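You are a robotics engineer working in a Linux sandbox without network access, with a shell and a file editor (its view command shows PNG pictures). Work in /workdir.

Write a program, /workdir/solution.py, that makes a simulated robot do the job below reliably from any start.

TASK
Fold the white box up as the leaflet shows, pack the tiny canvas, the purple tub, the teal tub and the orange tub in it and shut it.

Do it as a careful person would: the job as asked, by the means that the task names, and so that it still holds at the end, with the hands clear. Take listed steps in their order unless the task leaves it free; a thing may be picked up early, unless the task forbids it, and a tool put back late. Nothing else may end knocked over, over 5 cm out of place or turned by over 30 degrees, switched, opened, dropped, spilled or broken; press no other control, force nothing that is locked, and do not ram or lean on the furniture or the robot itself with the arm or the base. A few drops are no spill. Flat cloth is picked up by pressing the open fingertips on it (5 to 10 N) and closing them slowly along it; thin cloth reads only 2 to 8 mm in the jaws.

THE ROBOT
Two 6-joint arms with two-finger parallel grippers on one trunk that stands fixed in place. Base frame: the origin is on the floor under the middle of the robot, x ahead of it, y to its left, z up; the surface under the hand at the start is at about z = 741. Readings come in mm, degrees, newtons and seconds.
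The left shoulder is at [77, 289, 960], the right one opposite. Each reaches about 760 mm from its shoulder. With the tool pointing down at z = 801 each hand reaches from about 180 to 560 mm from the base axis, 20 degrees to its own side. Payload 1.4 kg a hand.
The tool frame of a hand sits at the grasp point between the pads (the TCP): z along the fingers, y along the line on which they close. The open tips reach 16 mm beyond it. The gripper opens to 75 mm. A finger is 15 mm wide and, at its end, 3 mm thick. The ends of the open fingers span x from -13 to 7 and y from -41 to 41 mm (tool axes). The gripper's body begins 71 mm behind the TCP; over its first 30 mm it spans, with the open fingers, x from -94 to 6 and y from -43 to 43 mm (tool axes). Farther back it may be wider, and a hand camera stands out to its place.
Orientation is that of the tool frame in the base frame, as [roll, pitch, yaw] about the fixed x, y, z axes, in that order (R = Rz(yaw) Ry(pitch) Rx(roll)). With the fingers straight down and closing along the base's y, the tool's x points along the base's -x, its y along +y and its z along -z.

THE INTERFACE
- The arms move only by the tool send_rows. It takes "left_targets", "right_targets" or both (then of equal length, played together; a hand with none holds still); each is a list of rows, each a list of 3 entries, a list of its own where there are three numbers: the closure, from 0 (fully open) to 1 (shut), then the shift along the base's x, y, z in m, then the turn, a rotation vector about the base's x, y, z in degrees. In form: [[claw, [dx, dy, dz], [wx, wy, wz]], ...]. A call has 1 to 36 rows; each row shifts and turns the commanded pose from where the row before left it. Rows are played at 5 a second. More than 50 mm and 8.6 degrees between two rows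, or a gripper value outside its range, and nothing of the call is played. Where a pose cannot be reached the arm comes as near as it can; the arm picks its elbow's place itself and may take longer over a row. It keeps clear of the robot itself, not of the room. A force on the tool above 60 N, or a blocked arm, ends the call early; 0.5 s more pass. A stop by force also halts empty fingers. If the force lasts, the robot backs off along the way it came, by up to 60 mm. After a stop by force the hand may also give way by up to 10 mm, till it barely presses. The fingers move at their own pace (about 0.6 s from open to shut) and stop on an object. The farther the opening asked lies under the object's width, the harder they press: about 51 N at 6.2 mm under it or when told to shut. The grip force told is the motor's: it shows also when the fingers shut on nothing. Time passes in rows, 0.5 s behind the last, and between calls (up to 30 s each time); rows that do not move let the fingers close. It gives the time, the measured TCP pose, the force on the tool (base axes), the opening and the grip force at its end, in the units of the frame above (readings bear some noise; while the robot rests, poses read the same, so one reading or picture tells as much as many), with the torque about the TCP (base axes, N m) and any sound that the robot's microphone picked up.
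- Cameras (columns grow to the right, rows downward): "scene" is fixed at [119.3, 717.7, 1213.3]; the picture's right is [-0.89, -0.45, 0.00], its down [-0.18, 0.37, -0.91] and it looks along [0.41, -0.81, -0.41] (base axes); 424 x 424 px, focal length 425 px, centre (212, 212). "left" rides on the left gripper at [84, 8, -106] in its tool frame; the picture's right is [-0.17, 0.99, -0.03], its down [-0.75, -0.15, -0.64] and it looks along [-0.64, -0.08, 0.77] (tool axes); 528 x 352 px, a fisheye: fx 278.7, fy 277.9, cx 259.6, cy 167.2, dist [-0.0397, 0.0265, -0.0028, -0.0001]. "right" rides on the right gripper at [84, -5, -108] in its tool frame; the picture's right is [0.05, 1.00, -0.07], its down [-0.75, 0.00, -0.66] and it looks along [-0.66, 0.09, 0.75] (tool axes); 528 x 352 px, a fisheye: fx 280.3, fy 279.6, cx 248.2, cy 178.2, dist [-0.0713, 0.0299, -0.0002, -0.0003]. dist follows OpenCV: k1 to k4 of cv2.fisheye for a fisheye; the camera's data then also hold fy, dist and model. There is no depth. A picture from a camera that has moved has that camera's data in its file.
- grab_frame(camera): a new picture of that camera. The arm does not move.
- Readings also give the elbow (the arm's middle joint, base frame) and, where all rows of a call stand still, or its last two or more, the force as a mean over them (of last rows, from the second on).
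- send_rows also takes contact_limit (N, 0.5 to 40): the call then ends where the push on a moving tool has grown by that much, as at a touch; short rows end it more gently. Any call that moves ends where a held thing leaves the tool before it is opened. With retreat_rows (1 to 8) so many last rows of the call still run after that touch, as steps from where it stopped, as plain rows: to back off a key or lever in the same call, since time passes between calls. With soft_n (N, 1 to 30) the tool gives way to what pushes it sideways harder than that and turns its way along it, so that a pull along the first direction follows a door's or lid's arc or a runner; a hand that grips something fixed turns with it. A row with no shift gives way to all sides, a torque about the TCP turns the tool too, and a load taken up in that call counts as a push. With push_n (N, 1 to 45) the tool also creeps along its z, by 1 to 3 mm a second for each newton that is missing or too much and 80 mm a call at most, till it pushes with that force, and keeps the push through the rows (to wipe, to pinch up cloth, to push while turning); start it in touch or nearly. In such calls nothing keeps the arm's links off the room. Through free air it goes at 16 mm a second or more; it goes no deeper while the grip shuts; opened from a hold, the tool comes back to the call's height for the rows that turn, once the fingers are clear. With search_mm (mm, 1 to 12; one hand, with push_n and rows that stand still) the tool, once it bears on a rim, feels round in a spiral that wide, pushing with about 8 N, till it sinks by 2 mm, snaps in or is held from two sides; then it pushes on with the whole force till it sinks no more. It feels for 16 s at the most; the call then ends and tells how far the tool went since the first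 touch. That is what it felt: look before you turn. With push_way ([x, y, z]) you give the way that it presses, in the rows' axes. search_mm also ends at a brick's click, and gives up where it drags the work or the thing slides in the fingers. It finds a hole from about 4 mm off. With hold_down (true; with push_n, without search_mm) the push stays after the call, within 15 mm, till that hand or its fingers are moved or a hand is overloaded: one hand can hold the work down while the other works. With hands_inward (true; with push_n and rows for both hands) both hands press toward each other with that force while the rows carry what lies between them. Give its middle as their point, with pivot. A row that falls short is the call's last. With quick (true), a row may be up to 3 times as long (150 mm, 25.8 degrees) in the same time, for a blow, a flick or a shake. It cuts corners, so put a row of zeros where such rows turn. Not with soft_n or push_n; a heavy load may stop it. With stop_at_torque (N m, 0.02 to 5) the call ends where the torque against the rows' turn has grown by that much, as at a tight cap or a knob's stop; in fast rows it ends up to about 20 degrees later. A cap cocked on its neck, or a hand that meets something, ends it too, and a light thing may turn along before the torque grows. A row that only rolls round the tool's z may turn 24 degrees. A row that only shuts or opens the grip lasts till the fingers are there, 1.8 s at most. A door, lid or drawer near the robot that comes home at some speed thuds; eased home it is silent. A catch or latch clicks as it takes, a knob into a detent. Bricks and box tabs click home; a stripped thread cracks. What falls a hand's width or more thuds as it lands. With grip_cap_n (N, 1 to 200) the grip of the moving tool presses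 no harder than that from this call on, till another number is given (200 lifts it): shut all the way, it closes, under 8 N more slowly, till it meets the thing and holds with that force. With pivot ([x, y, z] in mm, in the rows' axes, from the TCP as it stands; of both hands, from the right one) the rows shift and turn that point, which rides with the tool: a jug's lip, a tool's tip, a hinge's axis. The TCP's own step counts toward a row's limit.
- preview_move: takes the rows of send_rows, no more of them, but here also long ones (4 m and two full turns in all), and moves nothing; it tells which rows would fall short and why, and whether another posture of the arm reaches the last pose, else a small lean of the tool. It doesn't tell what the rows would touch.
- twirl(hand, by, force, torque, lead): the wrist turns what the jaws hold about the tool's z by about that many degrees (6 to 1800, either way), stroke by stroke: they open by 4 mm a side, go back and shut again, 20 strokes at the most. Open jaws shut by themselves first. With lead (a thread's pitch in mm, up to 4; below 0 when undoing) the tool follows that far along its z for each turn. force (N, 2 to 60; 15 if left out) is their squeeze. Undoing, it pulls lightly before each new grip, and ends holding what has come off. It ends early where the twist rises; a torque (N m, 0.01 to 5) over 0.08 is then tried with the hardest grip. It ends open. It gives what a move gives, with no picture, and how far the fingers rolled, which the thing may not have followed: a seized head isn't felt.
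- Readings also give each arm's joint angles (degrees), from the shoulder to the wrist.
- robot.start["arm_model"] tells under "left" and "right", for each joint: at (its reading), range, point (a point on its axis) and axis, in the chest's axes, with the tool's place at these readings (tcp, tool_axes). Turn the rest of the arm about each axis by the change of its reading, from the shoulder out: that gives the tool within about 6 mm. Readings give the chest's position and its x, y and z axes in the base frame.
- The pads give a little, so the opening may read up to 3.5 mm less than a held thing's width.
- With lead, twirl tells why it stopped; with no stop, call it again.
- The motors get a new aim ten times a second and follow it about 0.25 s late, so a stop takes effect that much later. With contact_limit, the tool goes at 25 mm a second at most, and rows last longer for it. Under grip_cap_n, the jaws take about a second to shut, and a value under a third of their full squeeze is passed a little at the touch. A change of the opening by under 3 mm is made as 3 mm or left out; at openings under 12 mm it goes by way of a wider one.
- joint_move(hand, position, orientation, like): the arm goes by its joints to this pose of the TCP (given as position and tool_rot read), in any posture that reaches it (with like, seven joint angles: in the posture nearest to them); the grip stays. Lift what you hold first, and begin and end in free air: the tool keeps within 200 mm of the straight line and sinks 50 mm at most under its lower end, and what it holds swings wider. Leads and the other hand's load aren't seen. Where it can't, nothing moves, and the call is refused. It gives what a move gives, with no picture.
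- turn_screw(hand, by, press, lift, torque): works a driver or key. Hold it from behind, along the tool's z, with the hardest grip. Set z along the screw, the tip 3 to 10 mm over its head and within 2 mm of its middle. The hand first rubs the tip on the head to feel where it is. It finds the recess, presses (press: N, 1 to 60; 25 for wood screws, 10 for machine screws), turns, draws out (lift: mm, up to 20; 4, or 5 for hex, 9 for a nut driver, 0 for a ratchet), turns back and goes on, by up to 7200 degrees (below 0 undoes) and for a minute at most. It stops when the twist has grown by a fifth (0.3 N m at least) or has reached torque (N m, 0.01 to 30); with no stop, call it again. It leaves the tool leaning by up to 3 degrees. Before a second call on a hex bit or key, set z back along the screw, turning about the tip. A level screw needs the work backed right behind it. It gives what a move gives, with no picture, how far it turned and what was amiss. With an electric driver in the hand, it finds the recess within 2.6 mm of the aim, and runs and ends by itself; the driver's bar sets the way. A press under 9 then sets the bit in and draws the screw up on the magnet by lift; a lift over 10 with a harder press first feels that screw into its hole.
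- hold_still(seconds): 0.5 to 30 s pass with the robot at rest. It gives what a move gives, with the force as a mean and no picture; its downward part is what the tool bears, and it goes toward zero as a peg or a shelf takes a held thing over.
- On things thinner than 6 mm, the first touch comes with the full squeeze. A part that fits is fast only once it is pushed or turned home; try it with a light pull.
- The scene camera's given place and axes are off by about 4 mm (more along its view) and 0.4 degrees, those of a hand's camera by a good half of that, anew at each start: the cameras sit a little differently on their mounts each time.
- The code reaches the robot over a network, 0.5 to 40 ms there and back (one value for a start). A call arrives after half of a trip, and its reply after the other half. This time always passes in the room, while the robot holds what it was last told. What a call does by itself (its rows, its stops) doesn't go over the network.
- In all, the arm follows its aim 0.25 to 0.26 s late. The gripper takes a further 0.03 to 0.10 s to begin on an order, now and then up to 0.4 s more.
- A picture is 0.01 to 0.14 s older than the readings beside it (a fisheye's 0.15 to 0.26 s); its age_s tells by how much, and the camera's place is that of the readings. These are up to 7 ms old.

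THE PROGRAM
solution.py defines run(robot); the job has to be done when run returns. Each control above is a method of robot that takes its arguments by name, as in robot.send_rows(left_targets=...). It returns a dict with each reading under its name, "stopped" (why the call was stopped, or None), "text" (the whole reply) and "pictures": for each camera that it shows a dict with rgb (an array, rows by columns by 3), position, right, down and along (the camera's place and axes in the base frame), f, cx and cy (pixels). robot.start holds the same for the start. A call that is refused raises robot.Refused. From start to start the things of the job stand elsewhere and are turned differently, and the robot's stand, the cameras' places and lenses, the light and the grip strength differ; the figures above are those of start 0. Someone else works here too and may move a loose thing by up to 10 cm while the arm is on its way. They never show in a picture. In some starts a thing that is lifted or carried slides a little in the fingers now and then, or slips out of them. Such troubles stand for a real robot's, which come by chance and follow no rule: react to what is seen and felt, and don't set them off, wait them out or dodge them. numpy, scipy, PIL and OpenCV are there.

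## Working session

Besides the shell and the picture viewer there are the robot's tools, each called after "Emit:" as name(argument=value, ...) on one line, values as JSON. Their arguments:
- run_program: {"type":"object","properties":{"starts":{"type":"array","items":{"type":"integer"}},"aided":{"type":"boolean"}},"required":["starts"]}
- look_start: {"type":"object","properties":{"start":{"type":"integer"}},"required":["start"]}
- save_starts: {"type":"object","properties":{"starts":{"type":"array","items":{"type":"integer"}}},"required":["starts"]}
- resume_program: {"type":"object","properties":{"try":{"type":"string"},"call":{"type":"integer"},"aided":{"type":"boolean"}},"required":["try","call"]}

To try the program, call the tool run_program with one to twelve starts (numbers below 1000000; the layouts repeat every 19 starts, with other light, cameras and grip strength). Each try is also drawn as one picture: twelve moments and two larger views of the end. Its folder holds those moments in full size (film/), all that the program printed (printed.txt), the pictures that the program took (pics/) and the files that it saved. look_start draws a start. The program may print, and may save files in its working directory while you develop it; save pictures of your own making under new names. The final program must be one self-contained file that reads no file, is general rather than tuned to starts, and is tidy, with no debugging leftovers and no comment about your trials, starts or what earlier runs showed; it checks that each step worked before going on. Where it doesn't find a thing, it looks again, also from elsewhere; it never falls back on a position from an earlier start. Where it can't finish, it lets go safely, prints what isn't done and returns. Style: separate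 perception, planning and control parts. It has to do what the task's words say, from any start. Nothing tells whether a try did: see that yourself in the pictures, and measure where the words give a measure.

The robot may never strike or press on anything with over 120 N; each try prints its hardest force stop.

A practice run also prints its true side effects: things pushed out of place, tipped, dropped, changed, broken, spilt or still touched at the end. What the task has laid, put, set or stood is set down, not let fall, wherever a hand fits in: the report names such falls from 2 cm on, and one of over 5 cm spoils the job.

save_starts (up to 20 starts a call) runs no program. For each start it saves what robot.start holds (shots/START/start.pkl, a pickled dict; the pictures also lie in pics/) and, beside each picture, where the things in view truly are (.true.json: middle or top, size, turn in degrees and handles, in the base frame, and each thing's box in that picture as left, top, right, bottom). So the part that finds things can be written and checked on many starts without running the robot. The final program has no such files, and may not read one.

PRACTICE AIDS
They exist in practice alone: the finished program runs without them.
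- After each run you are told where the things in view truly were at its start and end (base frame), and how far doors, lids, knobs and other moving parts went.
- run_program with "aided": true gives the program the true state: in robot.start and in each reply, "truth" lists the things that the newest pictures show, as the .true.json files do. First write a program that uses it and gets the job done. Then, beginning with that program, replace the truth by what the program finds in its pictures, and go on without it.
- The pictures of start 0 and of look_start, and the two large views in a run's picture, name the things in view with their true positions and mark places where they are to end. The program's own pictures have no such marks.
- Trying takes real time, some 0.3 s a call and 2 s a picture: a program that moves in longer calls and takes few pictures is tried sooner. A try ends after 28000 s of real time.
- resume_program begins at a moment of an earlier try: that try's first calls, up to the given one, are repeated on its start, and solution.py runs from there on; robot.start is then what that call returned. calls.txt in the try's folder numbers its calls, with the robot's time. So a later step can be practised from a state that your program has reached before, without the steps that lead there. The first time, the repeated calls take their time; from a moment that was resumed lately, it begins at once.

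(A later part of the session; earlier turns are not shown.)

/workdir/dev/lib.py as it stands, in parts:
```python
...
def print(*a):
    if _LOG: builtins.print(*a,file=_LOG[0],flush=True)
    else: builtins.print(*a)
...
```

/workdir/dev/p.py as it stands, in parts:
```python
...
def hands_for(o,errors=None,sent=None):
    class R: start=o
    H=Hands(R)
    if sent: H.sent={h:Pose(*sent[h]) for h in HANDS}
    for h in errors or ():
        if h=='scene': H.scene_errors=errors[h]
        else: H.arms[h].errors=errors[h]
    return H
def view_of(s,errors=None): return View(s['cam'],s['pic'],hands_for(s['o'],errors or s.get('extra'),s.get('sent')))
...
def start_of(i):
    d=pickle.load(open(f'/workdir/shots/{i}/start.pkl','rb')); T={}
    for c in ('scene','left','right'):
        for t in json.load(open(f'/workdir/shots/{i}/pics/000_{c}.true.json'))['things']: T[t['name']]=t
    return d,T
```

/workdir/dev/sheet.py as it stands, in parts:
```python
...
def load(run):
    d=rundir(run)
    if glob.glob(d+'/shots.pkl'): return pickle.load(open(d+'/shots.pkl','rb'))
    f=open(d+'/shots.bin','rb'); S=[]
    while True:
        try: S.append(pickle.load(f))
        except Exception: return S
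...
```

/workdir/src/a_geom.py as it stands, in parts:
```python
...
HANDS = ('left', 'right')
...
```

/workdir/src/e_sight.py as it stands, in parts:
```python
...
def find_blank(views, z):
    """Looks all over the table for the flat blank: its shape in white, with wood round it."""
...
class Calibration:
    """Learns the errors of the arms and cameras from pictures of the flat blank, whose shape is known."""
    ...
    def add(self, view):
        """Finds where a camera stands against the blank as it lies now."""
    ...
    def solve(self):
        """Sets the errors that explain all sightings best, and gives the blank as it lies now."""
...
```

```bash
cd /workdir && cat src/f_things.py src/g_plan.py src/j_job.py && cat dev/n.py dev/y.py dev/p.py dev/mk dev/l dev/sheet.py dev/dry3.py
```

```text
class World:
    """What is known of the table and the things on it."""

    def __init__(self):
        self.box, self.table, self.things = None, None, {}

    @property
    def level(self):
        return self.box.origin[2]

    def obstacles(self, without=None):
        points = self.box.points()
        return points[points[:, 2] > self.level + 8][::2]


# ======================================================================================== planning

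BODY = vec(160, 785, 860)  # the robot's own shelf: how far ahead it reaches, and between which heights


def capsule_gap(a, b):
    return (segment_distance(a[:, None, :3], a[:, None, 3:6], b[:, :3], b[:, 3:6]) - a[:, None, 6] - b[:, 6]).min()


def body_gap(capsules):
    points = np.linspace(capsules[:, :3], capsules[:, 3:6], 5)
    height = np.maximum(np.maximum(BODY[1] - points[..., 2], points[..., 2] - BODY[2]), 0)
    return (np.hypot(np.maximum(points[..., 0] - BODY[0], 0), height) - capsules[:, 6]).min()


def point_gap(capsules, points):
    along, to = capsules[:, 3:6] - capsules[:, :3], points[:, None] - capsules[:, :3]
    part = np.clip((to * along).sum(-1) / (along * along).sum(-1), 0, 1)
    return (norm(to - part[..., None] * along) - capsules[:, 6]).min(initial=99.0)


def lowest(capsules):
    return (np.minimum(capsules[:, 2], capsules[:, 5]) - capsules[:, 6]).min()


class Space:
    """The room that one hand has, between the robot itself, the table and what stands on it."""

    def __init__(self, hands, hand, obstacles, level):
        self.arm, self.obstacles, self.level = hands.arms[hand], obstacles, level
        other = OTHER[hand]
        self.other = np.vstack([hands.arms[other].own_bulk(pose) for pose in (hands.aim(other), hands.pose(other))])

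    def freedom(self, pose):
        """How far a pose is from the joints' limits, the robot's body and its other arm; below 0 it can't be had."""
        asked = Pose(*self.arm.nominal(pose.p, pose.R, 2), pose.gap)
        capsules = self.arm.capsules(asked)
        return min(capsule_gap(capsules, self.other) - 5, body_gap(capsules) - 3, (self.arm.margin(asked.p, asked.R) - 1) * 10)

    def room(self, pose):
        capsules = self.arm.capsules(pose)
        return min(self.freedom(pose), point_gap(capsules, self.obstacles) - 12, lowest(capsules) - self.level - 15)

    def joint_way(self, start, goal):
        first, last = self.arm.joints(start.p, start.R), self.arm.joints(goal.p, goal.R)
        count = int(max(norm(goal.p - start.p) / 35, abs(last - first).max() / 7, norm(turn_of(goal.R @ start.R.T)) / 7)) + 1
        return [Pose(*self.arm.chain(q)[:2], goal.gap) for q in np.linspace(first, last, count + 1)[1:]]

    def way(self, start, goal):
        """Poses that lead up, across and down to the goal, and how much room they leave."""
        chance, arm, best = np.random.default_rng(0), self.arm, (None, -np.inf)
        for attempt in range(100):
            if attempt < 4:
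                heights = [max(start.p[2], goal.p[2]) + 25 * attempt] * 2 if attempt else [start.p[2], goal.p[2]]
            else:
                heights = self.level + chance.uniform(85, 130 + 2 * attempt, 2)
            up, over = (shifted(pose, Z * max(0.0, z - pose.p[2])) for pose, z in zip((start, goal), heights))
            stops = []
            if attempt > 7 and attempt % 4:
                aside = chance.normal(size=(2, 3)) * [50, 60, 20] + vec(-15, 110 * arm.side, 15)
                stops = [shifted(pose, shift) for pose, shift in zip([[up], [over], [up, over]][attempt % 4 - 1], aside)]
            elif attempt > 7:
                q = (arm.joints(up.p, up.R) + arm.joints(over.p, over.R)) / 2 + chance.normal([-15, -10, 0, 0, 0, 0], [15, 12, 12, 15, 15, 30])
                stops = [Pose(*arm.chain(np.clip(q, arm.LIMITS[:, 0] + 6, arm.LIMITS[:, 1] - 6))[:2], goal.gap)]
            if any(arm.margin(pose.p, pose.R) < 4 for pose in stops):
                continue
            way = [up]
            for pose in stops + [over]:
                way += self.joint_way(way[-1], pose)
            room = min(self.freedom(pose) for pose in between(start, up, 25) + between(goal, over, 25))
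            for pose in way + [up._replace(gap=goal.gap)]:
                room = min(room, self.room(pose)) if room > best[1] else room
            if room > best[1]:
                best = way + [goal], room
            if room > 0:
                break
        return best


# ========================================================================================= the job

TABLE_LEVEL = 741.0
WORK = vec(370, 65)


class Worker:
    """The moves and looks that all steps share."""

    def __init__(self, robot):
        self.robot, self.hands, self.world = robot, Hands(robot), World()
        self.calibration = Calibration(self.hands)

    def view(self, name):
        return View(name, self.robot.grab_frame(camera=name)['pictures'][name], self.hands)

    def space(self, hand, without=None):
        return Space(self.hands, hand, self.world.obstacles(without), self.world.level)

    def travel(self, hand, goal, rest=1):
        way, room = self.space(hand).way(self.hands.aim(hand), goal)
        if room < -4:
            raise Trouble(f'there is no free way for the {hand} hand')
        self.hands.move(hand, *way, step=45, rest=rest)

    def look_round(self):
        views = [View(name, picture, self.hands) for name, picture in self.robot.start['pictures'].items()]
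        self.calibration.blanks.append(find_blank(views, TABLE_LEVEL))
        for view in views:
            self.calibration.add(view)
        self.world.box = self.calibration.solve()
        for x, y, z, heading, lean in ((380, 110, 200, 0, 15), (340, 170, 180, -90, -10), (420, 150, 180, -130, -10), (380, 330, 200, -20, 15), (400, 400, 200, 70, -15)):
            for hand, arm in self.hands.arms.items():
                self.travel(hand, Pose(vec(x, y * arm.side, self.world.level + z), tool(heading * arm.side, lean), OPEN), rest=2)
                views.append(self.view(hand))
                self.calibration.add(views[-1])
        views.append(self.view('scene'))
        self.calibration.add(views[-1])
        self.world.box = self.calibration.solve()

# ---- dev harness
import pickle, builtins, glob, traceback, time, sys
np.set_printoptions(precision=1,suppress=True,linewidth=220)
_LOG=[]
def log(*a): builtins.print(*a,**(dict(file=_LOG[0],flush=True) if _LOG else {}))
TRUE={'far side':'left side','near side':'right side','far front ear':'left front ear','near front ear':'right front ear','far back ear':'left back ear','near back ear':'right back ear','front':'front wall','top':'wall top','inner':'inner wall','back':'back wall','lid':'lid','flap':'lid flap','far wing':'left lid wing','near wing':'right lid wing'}
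def short(n): return ''.join(w[0] for w in n.split()) if ' ' in n else n
class Spy:
    def __init__(s,r):
        s.r=r; s.start={k:v for k,v in r.start.items() if k!='truth'}; s.Refused=r.Refused; s.n=0; s.angles={}; s.box=None; s.items={}; s.fresh=set(); s.tilt=0; s.z=None; s.k=0; s.note(r.start); s.f=open('shots.bin','wb')
    def note(s,o):
        T={t['name'].replace('white box ',''):t for t in o.get('truth') or []}
        for k,v in TRUE.items():
            if v in T: s.angles[k]=T[v]['now']; s.fresh.add(k)
        for k,t in T.items():
            if 'tub' in k or 'canvas' in k or 'leaflet' in k: s.items[k]=t
        if s.box and 'back wall' not in T:
            if 'lid' in T:
                q=s.box.local(vec(*T['lid']['pivot'])); s.angles['back']=atan2(q[2]-.8,-79.7-q[1]) if 'white box' in T and q[2]>6 else s.angles.get('back',0)
        if 'white box' in T:
            t=T['white box']; s.tilt=t['tilt']; s.fresh.add('floor')
            if s.z is None: s.z=t['centre'][2]-.8
            b=Box((0,0,0),0,s.angles); A=[vec(0,0,0)];B=[t['centre']]
            for k,v in TRUE.items():
                if v in T and 'wing' not in k and 'ear' not in k: A.append(b.hinge(k)[0]);B.append(T[v]['pivot'])
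            A,B=np.array(A)[:,:2],np.array(B)[:,:2]; a,c=A-A.mean(0),B-B.mean(0); y0=wrap(t['yaw']+180)
            y=atan2(np.sum(a[:,0]*c[:,1]-a[:,1]*c[:,0]),np.sum(a*c)) if len(A)>2 else y0; y=np.clip(y,y0-.5,y0+.5)
            c=np.clip(B.mean(0)-rot_z(y)[:2,:2]@A.mean(0),B[0]-.5,B[0]+.5); s.box=Box((*c,s.z),y,s.angles)
        elif s.box: s.box=s.box.folded(s.angles)
        s.T=T
    def send_rows(s,**k):
        s.n+=1; s.fresh=set(); o=s.r.send_rows(**k)
        extra=[l for l in o['text'].split('\n') if not l.startswith(('left_','right_','chest','t:')) and 'joints allow' not in l]
        if extra: log(f'#{s.n}',str(extra)[:170])
        o.pop('truth',None); return o
    def hold_still(s,**k): s.n+=1; return s.r.hold_still(**k)
    def grab_frame(s,camera):
        s.n+=1; o=s.r.grab_frame(camera=camera); s.note(o); o.pop('truth',None); return o
_view_init=View.__init__
def _vi(v,name,pic,H):
    _view_init(v,name,pic,H); s=H.robot; v.k=s.k; s.k+=1
    tag='/'.join(f.name for f in traceback.extract_stack()[:-1] if f.name not in('<module>','run','view','<listcomp>','main','w') and 'solution' in f.filename)
    pickle.dump(dict(cam=name,pic=pic,tag=tag,n=s.n,o={k:x for k,x in H.reading.items() if k not in('pictures','text','truth')},sent={h:tuple(H.sent[h]) for h in HANDS},T=s.T,box=s.box and (s.box.origin,s.box.yaw,dict(s.angles)),items=dict(s.items),
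        extra={**{h:H.arms[h].errors for h in HANDS},'scene':H.scene_errors},gauge=getattr(s,'gauge',None)),s.f); s.f.flush()
View.__init__=_vi
def run(robot):
    _LOG.append(open('log.txt','w')); r=Spy(robot); J=Worker(r); t=time.time()
    try: J.look_round(); log(J.world.box.origin-r.box.origin,J.world.box.yaw-r.box.yaw,len(J.calibration.sightings),[len(v) for v in J.calibration.tips.values()],time.time()-t)
    except Exception: log('ERR',traceback.format_exc()[-900:])
import glob,pickle,time,sys,json
for _f in sorted(glob.glob('/workdir/src/[a-z]_*.py')): exec(compile(open(_f).read(),_f,'exec'))
from sheet import load,tile,rundir
np.set_printoptions(precision=1,suppress=True,linewidth=220)
def hands_for(o,errors=None,sent=None):
    class R: start=o
    H=Hands(R)
    if sent: H.sent={h:Pose(*sent[h]) for h in HANDS}
    for h in errors or ():
        if h=='scene': H.scene_errors=errors[h]
        else: H.arms[h].errors=errors[h]
    return H
def view_of(s,errors=None): return View(s['cam'],s['pic'],hands_for(s['o'],errors or s.get('extra'),s.get('sent')))
def short(n): return ''.join(w[0] for w in n.split()) if ' ' in n else n
def draw(v,box,k=1.5):
    im=cv2.resize(v.rgb[:,:,::-1],None,fx=k,fy=k,interpolation=cv2.INTER_CUBIC); e=Edges(v,box,2); o,t=e.found()
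    for uv,w in zip(e.uv,t/e.weight): cv2.circle(im,tuple(((uv+.5)*k*16-8).astype(int)),16,(0,200,0) if w>.4 else (0,0,255),-1,cv2.LINE_AA,4)
    return im if v.name=='scene' else im[::-1,::-1].copy()
def start_of(i):
    d=pickle.load(open(f'/workdir/shots/{i}/start.pkl','rb')); T={}
    for c in ('scene','left','right'):
        for t in json.load(open(f'/workdir/shots/{i}/pics/000_{c}.true.json'))['things']: T[t['name']]=t
    return d,T
#!/bin/bash
cd /workdir/dev; cat ../src/[a-z]_*.py n.py "$@" > ../solution.py
#!/bin/bash
./lg $1 | tr '|' '\n' | sed -E 's/\[([2-4][0-9]{2})[0-9.]* (-?[0-9]+)[0-9.]* 7[0-9][0-9]\]/[\1 \2]/'
import sys,pickle,cv2,numpy as np,glob
def load(run):
    d=rundir(run)
    if glob.glob(d+'/shots.pkl'): return pickle.load(open(d+'/shots.pkl','rb'))
    f=open(d+'/shots.bin','rb'); S=[]
    while True:
        try: S.append(pickle.load(f))
        except Exception: return S
def rundir(run):
    run=str(run); r,_,st=run.partition(':')
    if r=='last': r=max(int(s.split('/')[-1].split('_')[0]) for s in glob.glob('/workdir/runs/*'))
    return sorted(glob.glob(f'/workdir/runs/{int(r):03d}_start{st or "*"}'))[0]
def tile(ims,cols):
    H=max(i.shape[0] for i in ims);W=max(i.shape[1] for i in ims)
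    rows=(len(ims)+cols-1)//cols; out=np.zeros((rows*H,cols*W,3),np.uint8)
    for k,i in enumerate(ims): out[k//cols*H:k//cols*H+i.shape[0],k%cols*W:k%cols*W+i.shape[1]]=i
    return out
if __name__=='__main__':
    S=load(sys.argv[1]); sel=eval(sys.argv[2]) if len(sys.argv)>2 and sys.argv[2]!='all' else range(len(S)); sc=float(sys.argv[3]) if len(sys.argv)>3 else 1
    ims=[]
    for k in [k for k in sel if k<len(S)]:
        s=S[k]; im=s['pic']['rgb'][:,:,::-1]
        if s['cam']!='scene': im=im[::-1,::-1]
        else: im=im[72:]
        im=(255*(im/255.)**0.8).astype(np.uint8)
        im=cv2.resize(im,None,fx=sc,fy=sc,interpolation=cv2.INTER_CUBIC if sc>1 else cv2.INTER_AREA)
        cv2.putText(im,f"{k} #{s['n']} {s['cam']} {s['tag']}",(4,14),0,0.5,(0,255,255),1); ims.append(im)
    cv2.imwrite('/workdir/v/s.png',tile(ims,min(len(ims),max(1,int(1600/(528*sc))))))
import sys,os,pickle,json,glob,numpy as np
g={}; exec(compile(open('/workdir/solution.py').read(),'/workdir/solution.py','exec'),g); globals().update({k:v for k,v in g.items() if not k.startswith('__')})
class Fake:
    class Refused(Exception): pass
    def __init__(s,o):
        s.start=o; s.o=dict(o); s.n=0; s.H=Hands(s); s.S=dict(s.H.sent)
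    def send_rows(s,left_targets=None,right_targets=None,**k):
        s.n+=1; T=dict(left=left_targets,right=right_targets); w=bd=99
        for i in range(len(left_targets or right_targets)):
            for h in HANDS:
                if T[h]: c,d,r=T[h][i]; s.S[h]=Pose(s.S[h].p+vec(*d)*1000,rot(r)@s.S[h].R,75*(1-c))
            C=[s.H.arms[h].capsules(s.S[h]) for h in HANDS]; w=min(w,capsule_gap(*C)); bd=min(bd,*map(body_gap,C))
        if w<3 or bd<3: print('call',s.n,'arm gap %.0f'%w,'body %.0f'%bd,s.S['left'].p,s.S['right'].p,[f.name for f in traceback.extract_stack()][3:-5])
        for h in HANDS: s.o[h+'_position']=list(s.S[h].p); s.o[h+'_tool_rot']=list(Rotation.from_matrix(s.S[h].R).as_euler('xyz',degrees=True)); s.o[h+'_finger_gap']=s.S[h].gap
        s.o['text']='t:'; s.o['stopped']=None; return dict(s.o)
    def grab_frame(s,camera): s.n+=1; return dict(pictures=s.start['pictures'])
    def hold_still(s,seconds): s.n+=1; return dict(s.o)
os.makedirs('/tmp/dry',exist_ok=True); os.chdir('/tmp/dry')
for a in eval(sys.argv[1]):
    o=pickle.load(open(f'/workdir/shots/{a}/start.pkl','rb')); o['truth']=sum([json.load(open(f'/workdir/shots/{a}/pics/000_{c}.true.json'))['things'] for c in ('left','right','scene')],[])
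    T={t['name']:t for t in o['truth']}; tb=Box(vec(*T['white box']['centre'])-Z*.8,wrap(T['white box']['yaw']+180))
    g['find_blank']=lambda *a:tb; Calibration.add=lambda s,v:True; Calibration.solve=lambda s:s.blanks[-1]
    if os.path.exists('/workdir/dev/stub.py'): exec(open('/workdir/dev/stub.py').read())
    _LOG.clear(); f=Fake(o); run(f); t=open('log.txt').read(); print(a,'calls',f.n,t[t.find('ERR'):] if 'ERR' in t else '',*[l for l in t.split('\n') if l.startswith('plan')])
```

```bash
cd /workdir/dev && cat f.py g.py
```

```text
DRY=False
L,Rr='left','right'
WORK=(370,65)
def best_hold(H,h,box,way,pts,gaps=(75,),ob=None,F=10,floor=True):
    arm=H.arms[h]; O=np.vstack([H.arms[OTHER[h]].own_bulk(p) for p in way[::max(1,len(way)//8)]+way[-1:]]); best=None
    P=box.points() if ob is None else ob; P=P[P[:,2]>box.origin[2]+8]; cand=[]
    for (x,y,cost),hd,gap in product(pts,range(-180,180,15),gaps):
        for ln,tw in ([(l,hd) for l in (-30,-15,0,15,30,40)] if gap else [(0,0)]+list(product((15,28),range(0,360,45)))):
            po=tips_at(box.at(x,y,CARD),box.tool(hd,ln,tw),gap); lever=norm((po.R@vec(44,0,182))[:2])
            tips=box.local(po.p+np.array([(0,k*gap/2,16) for k in (-1,1)])@po.R.T)
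            cand.append((cost+lever*0.04+floor*max(0,(abs(tips[:,:2])-[74,68]).max()),po,x,y,hd,ln,tw,gap))
    for cost,po,*info in sorted(cand,key=lambda c:c[0]):
        if best and 15-cost<best[0]: break
        if min(arm.margin(po.p,po.R),arm.margin(po.p+Z*70,po.R))<5: continue
        C=arm.capsules(po); sc=min(arm_gap(arm.own_bulk(po),O)-3,15)-cost
        if best and sc<best[0]: continue
        low=(np.minimum(C[6:,2],C[6:,5])-C[6:,6]).min()-box.origin[2]
        sc=min(sc+cost,body_gap(C),low,point_gap(C,P)+8,arm_gap(arm.own_bulk(arm.pressing(po,-Z*F)),O)-3)-cost
        if best is None or sc>best[0]: best=(sc,po,cost,*info)
    log('plan hold',h,round(best[0]),'cost',round(best[2]),best[3:]); return best[1]
def press(d,H,h,po,F=10):
    hop(H,h,shifted(po,Z*6),po.p[2]+75); H.settle(h,shifted(po,Z*6),within=1.5); po=shifted(H.aim(h),-Z*6); H.move(h,po,H.arms[h].pressing(po,-Z*F),step=5,rest=2); d.say(h,'press'); d.pressed=po
def unpress(H,h,z=75):
    p=H.pose(h)._replace(gap=H.aim(h).gap); H.move(h,p,shifted(p,Z*4),shifted(p,Z*12),shifted(p,Z*z))
def park(H,h,z=870):
    s=H.arms[h].side; hop(H,h,Pose(vec(360,s*330+30,z),tool(0,10),H.aim(h).gap),z-30,rest=0)
def drag(d,H,h=L):
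    for k in range(3):
        b=d.look(tag='drag'); goal=b.moved((*WORK,b.origin[2]),0)
        if norm(goal.origin-b.origin)<5 and abs(b.yaw)<1.5: break
        if k==0: press(d,H,h,tips_at(b.at(0,0,CARD),b.tool(H.arms[h].azimuth(b.origin),10),75),5)
        a=H.aim(h); H.move(h,shifted(turned(a,b.origin,-Z*b.yaw),goal.origin-b.origin),step=10,rest=2); d.say(h,'dragged')
        if DRY: d.r.box=goal
    unpress(H,h)
def side(d,H,s,h,hd,y,lean=7,tops=(125,),F=5):
    b=d.look(tag='side'); name=('far' if s>0 else 'near')+' side'; arm=H.arms[h]
    def P(r,a,gap,fr=0,ft=0,dz=0,fz=0):
        R=b.tool(hd,lean+(s<0)*min(a,120)*0.2,180 if s>0 else 0); out=b.R@X*s; c=b.at(s*(86+r*cos(a)),y,r*sin(a)+0.4+dz); po=pad_at(c,R,gap,out)
        return arm.pressing(po,-(out*cos(a)+Z*sin(a))*fr+(Z*cos(a)-out*sin(a))*ft-Z*fz,c)
    out=b.R@X*s
    way=[P(56,0,60),P(56,0,60,dz=50),P(52,45,60,F,2.5)]+[P(36,a,30,0,3) for a in (90,115,145)]
    ob=np.vstack([b.folded({name:a}).points() for a in (90,145)])
    hold=best_hold(H,OTHER[h],b,way,[(s*x,yy,max(0,-x)*.03+abs(yy-y)*.04) for x in (-55,-35,-15,5) for yy in (-35,-15,0,15,35)],ob=ob)
    park(H,h); press(d,H,OTHER[h],hold,10); hov=P(56,0,60,dz=6); hop(H,h,hov,hov.p[2]+50)
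    b=d.look(h,tag='hover'); H.move(h,P(56,0,60,dz=6))
    a0=0
    for k in range(4):
        H.move(h,P(57,0,60,dz=6),rest=1); H.move(h,P(56,0,60,fz=2),step=4,rest=1); dz=-52*sin(a0); H.move(h,P(52,a0,60,F,dz=dz-1.5,fz=3),step=6,rest=1); d.say(h,'pushed',out); H.move(h,P(52,a0,60,F,dz=dz),step=1.5)
        H.move(h,*[P(52,a,60,F,2.5*min(1,a/30),dz) for a in np.linspace(a0,30 if a0<2 else 55,4)],step=5); d.look(h,tag='lifted')
        H.move(h,P(56,30 if a0<2 else 45,60),P(62,20,60)); b=d.look(h,tag='free')
        a0=b.angles[name] if not DRY else 20
        if a0>12: break
    else: raise Trouble('no lift')
    dep=min(14,52*sin(a0)-3)
    H.move(h,P(58,a0,30,dz=-dep-6*sin(a0)),*[P(52,a,30,3*cos(a),2.5*min(1,(a-a0)/20),-dep) for a in np.linspace(a0,85,7)],step=8); d.say(h,'85',out); d.look(h,tag='85')
    for top in tops:
        H.move(h,*[P(36,a,30,0,3) for a in np.linspace(90,top,4)],step=8,rest=1); H.settle(h,P(36,top,30),most=25); d.say(h,'top',out); d.look(h,tag=f'top {top}')
        H.move(h,*[P(36,a,30) for a in np.linspace(top,80,4)],P(40,45,75),rest=1); d.look(h,tag='rest')
    H.move(h,P(40,45,75,dz=45)); park(H,h); unpress(H,OTHER[h])

def ear(d,H,s,e,h,R,top=145,r=38,z=24):
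    b=d.r.box; name=('far' if s>0 else 'near')+(' front ear' if e>0 else ' back ear'); arm=H.arms[h]
    def P(a,f=0,off=5,r=r):
        u=vec(-s*sin(a),e*cos(a),0); n=vec(-s*cos(a),-e*sin(a),0); c=b.at(*(vec(s*90,e*77,z)+u*r-n*off))
        return arm.pressing(tips_at(c,R,0),b.R@n*f)
    return [P(-12)]+[P(a,0.3+a/120) for a in np.linspace(0,top,9)],P(top),[P(a) for a in np.linspace(top,65,5)],name
def ears(d,H,e,h,specs):
    b=d.look(tag='ears'); E=[ear(d,H,s,e,h,b.tool(*t)) for s,t in specs]
    way=[p for x in E for p in x[0][::3]+[shifted(x[0][0],Z*40)]]
    hold=best_hold(H,OTHER[h],b,way,[(x,-e*y,0) for x in (-20,0,20) for y in (30,50,105,160)],floor=False)
    park(H,h); press(d,H,OTHER[h],hold,10)
    for s,t in specs:
        b=d.look(OTHER[h],tag='ear'); fw,top,bk,name=ear(d,H,s,e,h,b.tool(*t))
        hop(H,h,fw[0],fw[0].p[2]+45); H.move(h,*fw[1:],step=12,rest=1); d.say(h,name); d.look(h,tag='top'); H.settle(h,top,within=2,most=15); d.look(h,tag='top')
        H.move(h,*bk,shifted(bk[-1],Z*45),rest=1); d.look(h,tag='rest')
    park(H,h); d.look(OTHER[h],'scene'); unpress(H,OTHER[h])
WIDTH={'far side':52,'near side':52,'far wing':45.3,'near wing':45.3,'flap':45.2,'top':54.3}
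SPEC={'far side':(L,-1,-20),'near side':(L,1,20),'far wing':(Rr,1,16),'near wing':(Rr,-1,-16),'flap':(Rr,1,0),'top':(L,-1,-35)}
class Astride:
    def __init__(s,H,b,name,d):
        s.h,s.flip,along=SPEC[name]; s.arm=H.arms[s.h]; o,ax=b.hinge(name); s.u=np.cross(Z,ax); s.az=atan2(s.u[1],s.u[0]); s.w=WIDTH[name]; s.d=d
        s.A=o+ax*along-s.u*(d+3)+Z*0.8
    def pose(s,lean,gap,F=0,at=0):
        R=tool(s.az+90*s.flip,lean,s.az); ey=s.u*cos(lean)+Z*sin(lean); po=Pose(s.A+ey*(3+gap/2)-R[:,2]*16,R,gap)
        return s.arm.pressing(po,-Z*F,s.A+ey*at) if F else po
    def point(s,a,r):
        E=vec(s.d+3+r*cos(a)+.8*sin(a),r*sin(a)-.8*cos(a)-.8); return norm(E),atan2(E[1],E[0])
    def edge(s,a,depth):
        rho,pol=s.point(a,s.w); return pol-np.degrees(np.arcsin(min(1,depth/rho))),np.sqrt(max(rho**2-depth**2,0))-3
def place(d,H,name,dd,lean,gap,F,at,z=65):
    b=d.look(tag=name); S=Astride(H,b,name,dd); h=S.h
    hov=shifted(S.pose(lean,gap),Z*5)
    if z: hop(H,h,hov,hov.p[2]+z)
    else: H.move(h,hov,rest=1)
    H.settle(h,hov,within=1.2); H.move(h,shifted(H.aim(h),-Z*6),S.pose(lean,gap,F,at),step=5,rest=1); d.say(h,'placed',-S.u)
    S.rep=lambda t:d.look(h,tag=f"{t} gap {H.read(h).gap} f {H.reading[h+'_grip_force']} Fz {H.force(h)[2]:.0f} pin {(H.pose(h).p+H.pose(h).R@vec(0,-np.sign(H.pose(h).R[:,1]@S.u)*(H.read(h).gap/2+3),16)-S.A)@np.c_[S.u,Z]}")
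    return S
def angle(b,name): return b.angles[name]+(name=='top')*b.angles['inner']
def soft(H,h,*ps,**k):
    try: H.move(h,*ps,**k)
    except Trouble as e:
        if 'left the tool' not in str(e): raise
def lift(d,H,name,F=18,dd=0,top=40,cap=200,z=65):
    w=WIDTH[name]+dd; S=place(d,H,name,dd,-1.5,w+4,F,w/2,z); h=S.h
    H.move(h,S.pose(-1.5,w,F,w/2)._replace(gap=w-3),rest=1,grip_cap_n=cap); S.rep('closed')
    soft(H,h,*[S.pose(l,w,F)._replace(gap=w-3) for l in np.linspace(0,top,7)],rest=1); S.rep('top')
    H.move(h,S.pose(top,w+8,F),S.pose(top*.6,70,F),S.pose(4,75,F),S.pose(4,75,1),shifted(S.pose(4,75),Z*5)); return angle(S.rep('open'),name)
def most_lean(S,F):
    for top in range(56,28,-4):
        if min(S.arm.margin(*S.arm.nominal(*S.pose(top,g,F)[:2])) for g in (30,60))>3: return top
    return 28
def stroke(d,H,name,a0,goal,F=18,z=0,hold=10):
    w=WIDTH[name]; S=place(d,H,name,min(w+3,70-w*cos(a0)),0,75,F,0,z); h=S.h; top=most_lean(S,F)
    rho,pol=S.point(a0,w); dep=rho*sin(pol); way=[]
    for a in np.arange(a0,150,6.):
        l,g=S.edge(a,dep-np.clip((a-max(a0,50))/3.5,0,9))
        if l>top or a>90+l or a>goal: break
        way.append(S.pose(l,g,F)._replace(gap=g-np.clip((70-a)/10,0,3))); last=(a,l,g)
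    full=a>90+l-3 and last[0]<goal
    if full:
        r=(S.d+3)*sin(last[1])
        for a in np.linspace(last[0],goal,5)[1:]:
            rho,l=S.point(a,r); way.append(S.pose(l,rho-3,F+3,rho*0.3*(a-90)/75)); last=(a,l,rho-3,r)
    soft(H,h,way[0],*way,rest=hold if full else 1,grip_cap_n=200); S.rep(f'top {np.round(last)}')
    H.move(h,*[S.pose(l,g,F) for l,g in zip(np.linspace(max(last[1],30),20,6),np.linspace(last[2]+4,75,6))],S.pose(1,75,F),S.pose(1,75,1),shifted(S.pose(1,75),Z*5)); return angle(d.look(h),name) if not DRY else .56*(last[0]-12)
def finish(d,H,name,goal,need,z=65):
    a=angle(d.r.box,name)
    for t in range(6):
        if a>=need: break
        a=stroke(d,H,name,a,goal,z=z*(t==0))
    h=SPEC[name][0]; H.move(h,shifted(H.aim(h),Z*65))
def ear(d,H,name,h,flip,goal=155,a_s=35):
    b=d.look(tag=name); s=1 if 'far' in name else -1; e=1 if 'front' in name else -1; sn=name.split()[0]+' side'; arm=H.arms[h]
    def P(a,side,gap):
        return Pose(b.folded({name:a,sn:side}).on(name,(s*136.8,e*110,.8)),b.tool(e*(s*max(a,a_s)-90*flip),12*(s>0),0),gap)
    a0,s0=b.angles[name],b.angles[sn]
    over=shifted(P(a0,s0,60),Z*30); hop(H,h,over,over.p[2]+20); H.move(h,P(a0,s0,60),P((a0+a_s)/2,s0,40),P(a_s,89,20),P(a_s,89,0),step=12,rest=2,grip_cap_n=200); log('gap',H.read(h).gap)
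    A=[a for a in np.linspace(a_s,goal,12)]; n=next((i for i,a in enumerate(A) if arm.margin(*arm.nominal(*P(a,89,0)[:2]))<3),12); A=A[:n]
    soft(H,h,*[P(a,89,0) for a in A],rest=8); d.look(h,tag=f'top {A[-1]:.0f} {H.read(h).gap} {H.force(h)}')
    back=.58*(A[-1]-12); soft(H,h,*[P(a,89,0) for a in np.linspace(A[-1],back+10,5)]); H.grip(h,30); H.move(h,shifted(H.aim(h),Z*40)); d.look(h,tag='rest')
def hold(d,H,h,y,lean=25,x=0):
    b=d.look(); press(d,H,h,tips_at(b.at(x,y,CARD),b.tool(0,lean,-90*H.arms[h].side),0),15)
def tipof(p,b): return b.local(p.p+p.R@vec(0,-(p.gap/2+1.5),16))
def front(d,H,x=-52):
    d.only=['front','top','inner','far side','far front ear','near side','near front ear']
    h=L; arm=H.arms[h]; b=d.look(tag='front'); m0=angle(b,'top')
    def T(f,m,r):
        t=12; return vec(x,79.7+52*cos(f)+4.6*cos(f+t)+r*cos(f+m)+2*sin(f+m),.8+52*sin(f)+4.6*sin(f+t)+r*sin(f+m)-1*cos(f+m))
    def P(t,lean,gap,F=(0,0)):
        R=b.tool(0,lean,-90); c=b.at(*t); po=Pose(c-R@vec(0,-(gap/2+1.5),16),R,gap); return arm.pressing(po,b.R@vec(0,*F),c)
    e=T(0,m0,50); st=P(vec(x,e[1]+20,max(e[2]-10,6)),40,0); hop(H,h,st,st.p[2]+60); H.settle(h,st,within=1.5); H.move(h,P(vec(x,e[1],max(e[2]-10,6)),40,0),step=8)
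    bias=np.zeros(3)
    for f,m,r,lean,gap,F in ((3,55,31,40,0,(-2,.5)),(25,52,33,40,0,(-1.5,.3)),(50,52,33,35,0,(-1.7,0)),(72,52,33,25,30,(-1.5,-.8)),(88,52,33,15,55,(-1.3,-1.3)),(90,60,33,5,55,(-1.3,-2.5)),(90,68,33,0,55,(-1,-3)),(90,77,33,0,55,(-.5,-3)),(90,88,33,0,55,(-.3,-3.5)),(90,100,33,0,50,(0,-3.5)),(90,112,33,0,45,(0.3,-3.5)),(90,125,33,0,36,(.5,-4)),(90,140,33,0,26,(.5,-3))):
        t=T(f,m,r); H.move(h,P(t+bias,lean,gap,F),step=8,rest=1); at=tipof(H.pose(h),b); err=t-at
        bias=np.clip(bias+.6*err,-8,8)
        if m in (60,88,112,140): d.look(Rr,tag=f'{f,m} err {err} Fz {H.force(h)[2]}')
        if H.force(h)[2]>25: raise Trouble('jam')
    def Q(z,lean,gap):
        R=b.tool(0,lean,180); return Pose(b.at(x,77.5,z)-R[:,2]*16,R,gap)
    H.move(h,Q(30,0,13),Q(28,25,13),step=8,rest=1); H.grip(h,0,rest=5,grip_cap_n=7); d.look(Rr,tag=f'lean {H.force(h)} {H.read(h).gap}')
    for z in (10,3,-3,-9,-15):
        H.move(h,Q(z,25,0),step=4,rest=2); d.look(Rr,tag=f'{z} {tipof(H.pose(h),b)} {H.force(h)} {H.read(h).gap}')
        if H.force(h)[2]>35 or 'click' in H.reading['text']: break
    H.move(h,H.pose(h)._replace(gap=0)); H.grip(h,40); H.move(h,shifted(H.aim(h),Z*65)); d.look(h,Rr,tag='rest')
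def pinch_front(d,H,x=-40):
    b=d.look(); po=tips_at(b.at(x,77.4,30),b.tool(0),30); hop(H,L,shifted(po,Z*35),po.p[2]+60); H.settle(L,shifted(po,Z*35),within=2); H.move(L,shifted(H.aim(L),-Z*35),rest=1); H.grip(L,0,rest=2,grip_cap_n=30); H.move(L,shifted(H.aim(L),-Z*4))
def lid_T(bk,l,r,off=3): return vec(0,-79.7-52*cos(bk)-r*cos(bk+l)-off*sin(bk+l),.8+52*sin(bk)+r*sin(bk+l)-1*cos(bk+l))
def lid_P(H,b,t,lean,F=(0,0)):
    R=b.tool(0,lean,90); c=b.at(*t); return H.arms[Rr].pressing(Pose(c-R[:,2]*16,R,0),b.R@vec(0,*F),c)
```

```bash
cd /workdir/dev && cat x2.py x4.py x1.py; cat lg; sed -n 1,109p h.py | cut -c1-220 | grep -n "def " 
```

```text
START=11; RESUME=(29,285)
def main(d,H):
    d.only=['far side','far front ear','near side','near front ear']
    h=L; arm=H.arms[h]; hold(d,H,Rr,-165)
    for s,F in ((-1,25),(1,25)):
        b=d.look(); R=b.tool(-90,8 if s<0 else 0,0)
        def P(a,r=42,off=4): return tips_at(b.at(s*(86+r*cos(a)+off*sin(a)),25,r*sin(a)+.8-1*cos(a)),R,0)
        hop(H,h,P(65),b.origin[2]+100); H.move(h,*[arm.pressing(P(a),b.R@vec(-s*sin(a),0,cos(a))*3) for a in np.linspace(75,140,8)],rest=1)
        for k in range(2): H.move(h,arm.pressing(H.pose(h)._replace(gap=0),b.R@vec(-s*.2,0,-1)*F),step=5,rest=3)
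        d.look(h,Rr,tag=f'F {F} {H.force(h)} {tipof(H.pose(h),b)}')
        H.move(h,H.pose(h)._replace(gap=0),step=5); H.move(h,*[P(a) for a in np.linspace(140,65,10)],shifted(P(65),Z*50)); d.look(h,Rr,tag='rest')
    d.only=['top','inner']; unpress(H,Rr)
    a=lift(d,H,'top',top=46,dd=-3)+12*DRY; H.move(L,shifted(H.aim(L),Z*50))
    d.only=[n for n in PANELS if 'side' in n or 'back' in n]
    hold(d,H,L,110,10); ear(d,H,'far back ear',Rr,1,165); ear(d,H,'near back ear',Rr,-1,165); unpress(H,L)
    d.only=[n for n in PANELS if 'side' in n or 'front' in n]+['top','inner']
    hold(d,H,Rr,-165); ear(d,H,'far front ear',L,1,158); ear(d,H,'near front ear',L,-1,158); unpress(H,Rr)
    hold(d,H,Rr,-38,15,-10); front(d,H); unpress(H,Rr); pinch_front(d,H)
    d.only=None; d.look('scene',L,Rr)
START=11; RESUME=(44,419)
def main(d,H):
    d.only=['back','lid','flap','far wing','near wing','far back ear','near back ear']
    b=d.look(tag='flap'); h=Rr; arm=H.arms[h]
    def G(a,gap): return Pose(b.folded({'back':a}).on('flap',(0,-320,.8)),b.R@rot_x(-(a-5)*.7)@tool(0,35,0),gap)
    o=shifted(G(0,40),Z*35); hop(H,h,o,o.p[2]+30); H.move(h,G(0,40),rest=1); H.grip(h,0,rest=2); H.move(h,*[G(a,0) for a in range(5,56,5)],rest=3); d.look(h,tag='lifted')
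    H.move(h,*[G(a,0) for a in (50,40,30,20)]); H.grip(h,40); H.move(h,shifted(H.aim(h),Z*50)); b=d.look(h,'scene',tag='rest'); a0,l0=b.angles['back']+14*DRY,b.angles['lid']
    e=lid_T(a0,l0,152); e[2]=max(6,e[2]-25); st=lid_P(H,b,e+vec(0,-20,0),48); hop(H,h,st,st.p[2]+90); H.move(h,lid_P(H,b,e+vec(0,20,0),48))
    for bk,l,r,lean in ((25,8,122,48),(45,8,118,45),(70,8,118,35),(90,8,118,30)):
        H.move(h,lid_P(H,b,lid_T(bk,l,r),lean,(.7,.3)),step=15,rest=1); d.look(h,tag=f'{bk,l}')
    H.move(h,*[lid_P(H,b,lid_T(bk,5,118),lean) for bk,lean in ((70,35),(45,45),(20,48))],step=15,rest=3); d.look(h,tag='rest')
    shut(d,H)
def shut(d,H):
    b=d.look(); h=Rr; arm=H.arms[h]; bias=np.zeros(3)
    def P(t,lean,gap,F=(0,0)):
        R=b.tool(0,lean,90); c=b.at(*t); return arm.pressing(Pose(c-R@vec(0,gap/2+1.5,16),R,gap),b.R@vec(0,*F),c)
    def go(bk,l,r,lean,gap,F):
        t=lid_T(bk,l,r,2); H.move(h,P(t+bias,lean,gap,F),step=10,rest=1); p=H.pose(h); err=t-b.local(p.p+p.R@vec(0,p.gap/2+1.5,16)); bias[:]=np.clip(bias+.6*err,-8,8)
        d.look(Rr,L,tag=f'{bk,l} err {err} Fz {H.force(h)[2]}')
        if H.force(h)[2]>25: raise Trouble('jam')
    Q=lambda y,z:tips_at(b.at(0,y,z),b.tool(0,45,-90),0)
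    for a in ((40,5,115,48,0,(.5,.3)),(60,8,100,45,30,(1,.3)),(80,10,70,45,60,(1.3,0)),(90,14,52,45,60,(2,-.3)),(91,25,50,45,60,(2,-1))): go(*a)
    H.grip(L,30); H.move(L,shifted(H.aim(L),Z*35)); H.move(L,Q(110,70),Q(84,42))
    for a in ((91,38,50,45,60,(2,-1.5)),(91,52,50,45,60,(1.5,-2)),(91,66,50,35,57,(1,-2))): go(*a)
    H.move(L,Q(110,50),Q(105,76),Q(67,76),step=10,rest=1); H.settle(L,Q(67,76),within=1.5); d.say(L,'tuck'); d.look(Rr,L,tag='tuck')
    go(91,76,50,27,55,(2,-3)); H.move(L,Q(110,80)); go(91,84,50,20,54,(1,-4)); go(91,91,50,15,53,(1,-8))
    H.grip(h,75); unpress(H,h,30); d.look(h,L,tag='30'); H.move(h,shifted(H.aim(h),vec(0,-60,110)),rest=25); d.look(h,L,'scene',tag='rest')
START=11; RESUME=(52,507)
def main(d,H):
    d.only=['back','lid','flap']
    b=d.look(); h=Rr; arm=H.arms[h]
    def P(t,lean,gap,F=(0,0)):
        R=b.tool(0,lean,90); c=b.at(*t); return arm.pressing(Pose(c-R@vec(0,gap/2+1.5,16),R,gap),b.R@vec(0,*F),c)
    def go(bk,l,r,lean,gap,F,left=None,servo=.6):
        t=lid_T(bk,l,r,2); H.move_both({h:[P(t+bias,lean,gap,F)],**({L:[left]} if left else {})},step=10,rest=1); p=H.pose(h); err=t-b.local(p.p+p.R@vec(0,p.gap/2+1.5,16)); bias[:]=np.clip(bias+servo*err,-8,8)
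        d.look(Rr,L,tag=f'{bk,l} err {err} Fz {H.force(h)[2]}')
        if H.force(h)[2]>25 or d.r.tilt>15: raise Trouble('jam')
    def Q(y,z,lean=45):
        R=b.tool(-90,lean,-90); return Pose(b.at(0,y,z)-R[:,2]*16,R,60)
    def T(f,r=24,off=4,**k):
        q=b.local(d.r.box.folded({'flap':f,**k}).on('flap',(0,-283.8-r,0))); return Q(q[1]+off,q[2]-4)
    p=H.aim(h); bias=b.local(p.p)-b.local(P(lid_T(91,52,50,2),45,60,(1.5,-2)).p); log(bias)
    H.move(L,Q(125,45),T(60,off=25),T(85),step=10,rest=1); d.look(Rr,L,tag='tuck'); t=T(105); H.move(L,t,rest=1); H.settle(L,t,within=1.5); d.say(L,'tuck'); d.look(Rr,L,tag='tuck'); bl=H.aim(L).p-t.p
    go(92,62,50,35,54,(3,-1),shifted(T(104,back=89,lid=64),bl),0); go(92,71,50,30,54,(3,-2),shifted(T(104,back=90,lid=71),bl),0); go(91,80,50,25,54,(3,-2),shifted(T(104,back=90,lid=79),bl),0); H.move(L,Q(110,70)); d.look(L,tag='out'); go(91,86,50,20,54,(1,-4)); go(91,91,50,15,53,(1,-8))
    H.move(h,H.aim(h),rest=25)
    H.grip(h,75); unpress(H,h,30); d.look(h,L,tag='30'); H.move(h,shifted(H.aim(h),vec(0,-60,110)),rest=25); d.look(h,L,'scene',tag='rest'); d.r.hold_still(seconds=20); d.look(h,L,'scene',tag='rest')
#!/usr/bin/env python3
import sys,re
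sys.path.insert(0,'/workdir/dev')
from sheet import rundir
s=open(rundir(sys.argv[1] if len(sys.argv)>1 else 'last')+'/log.txt').read()
s=re.sub(r'\n {3,}',' |',s); s=re.sub(r' +',' ',s).replace('[ ','[').replace(' ]',']').replace('. ',' ').replace('.]',']').replace('.0,','').replace('.0]',']')
print(s)
6:def log(*a):
10:def short(n): return ''.join(w[0] for w in n.split()) if ' ' in n else n
11:def show(b,names=None): return f"{b.origin} {b.yaw:.1f} "+' '.join(f"{short(n)}={a:.0f}" for n,a in b.angles.items() if abs(a)>0.7 and (names is None or n in names))
14:    def __init__(s,r):
16:    def note(s,o):
39:    def send_rows(s,**k):
44:    def hold_still(s,**k): s.n+=1; s.o=s.r.hold_still(**k); return s.o
45:    def preview_move(s,**k): s.n+=1; return s.r.preview_move(**k)
46:    def grab_frame(s,camera):
51:    def __init__(s,robot,start=None,resume=None):
59:    def look(s,*cams,tag=''):
64:    def say(s,h,tag='',side=None):
67:    def save(s): pickle.dump(s.r.shots,open('shots.pkl','wb')); pickle.dump(s.marks,open('marks.pkl','wb'))
68:def arm_gap(a,b): return (segment_distance(a[:,None,:3],a[:,None,3:6],b[None,:,:3],b[None,:,3:6])-a[:,None,6]-b[None,:,6]).min()
69:def body_gap(a,B=(160,785,860)):
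72:def point_gap(a,P):
75:def jway(H,h,goal,start=None):
78:def hop(H,h,goal,z,rest=1,P=None):
81:    def clear(p,full=True):
103:def run(robot):
```

```bash
cd /workdir/dev && python3 sheet.py 54:5 "range(14)" 0.72 && cat > m1.py <<'E'
from p import *
def survey(st):
    S=load(f'54:{st}'); H=hands_for(S[0]['o']); V=[view_of(s,{'scene':np.zeros(6)}) for s in S]
    C=Calibration(H); C.blanks.append(find_blank(V[:3],741))
    ok=[C.add(v) for v in V[:3]]; C.solve()
    E=lambda:{**{h:H.arms[h].errors for h in HANDS},'scene':H.scene_errors}
    V=[view_of(s,E()) for s in S]; ok+=[C.add(v) for v in V[3:]]; b=C.solve()
    T=start_of(st)[1]; T.update(S[-1]['items'])
    print(st,''.join('.x'[not k] for k in ok))
    return dict(S=S,E=E(),box=(b.origin,b.yaw),T=T,true=S[-1]['box'])
if __name__=='__main__':
    for st in (0,1,2,4,5,7,9,10,13,15,16,17): pickle.dump(survey(st),open(f'/tmp/sv{st}.pkl','wb'))
E
time python3 m1.py
```

```text
0 ...........
1 ...........
2 ............x.
4 ...........
5 .x..........x.
7 .....x.x...x
9 ...........x..
10 ............x.
13 ..x..x...x.x..
15 ..............
16 ...........xx.
17 ............x.
real	0m57.153s
user	1m24.216s
sys	0m2.468s
```

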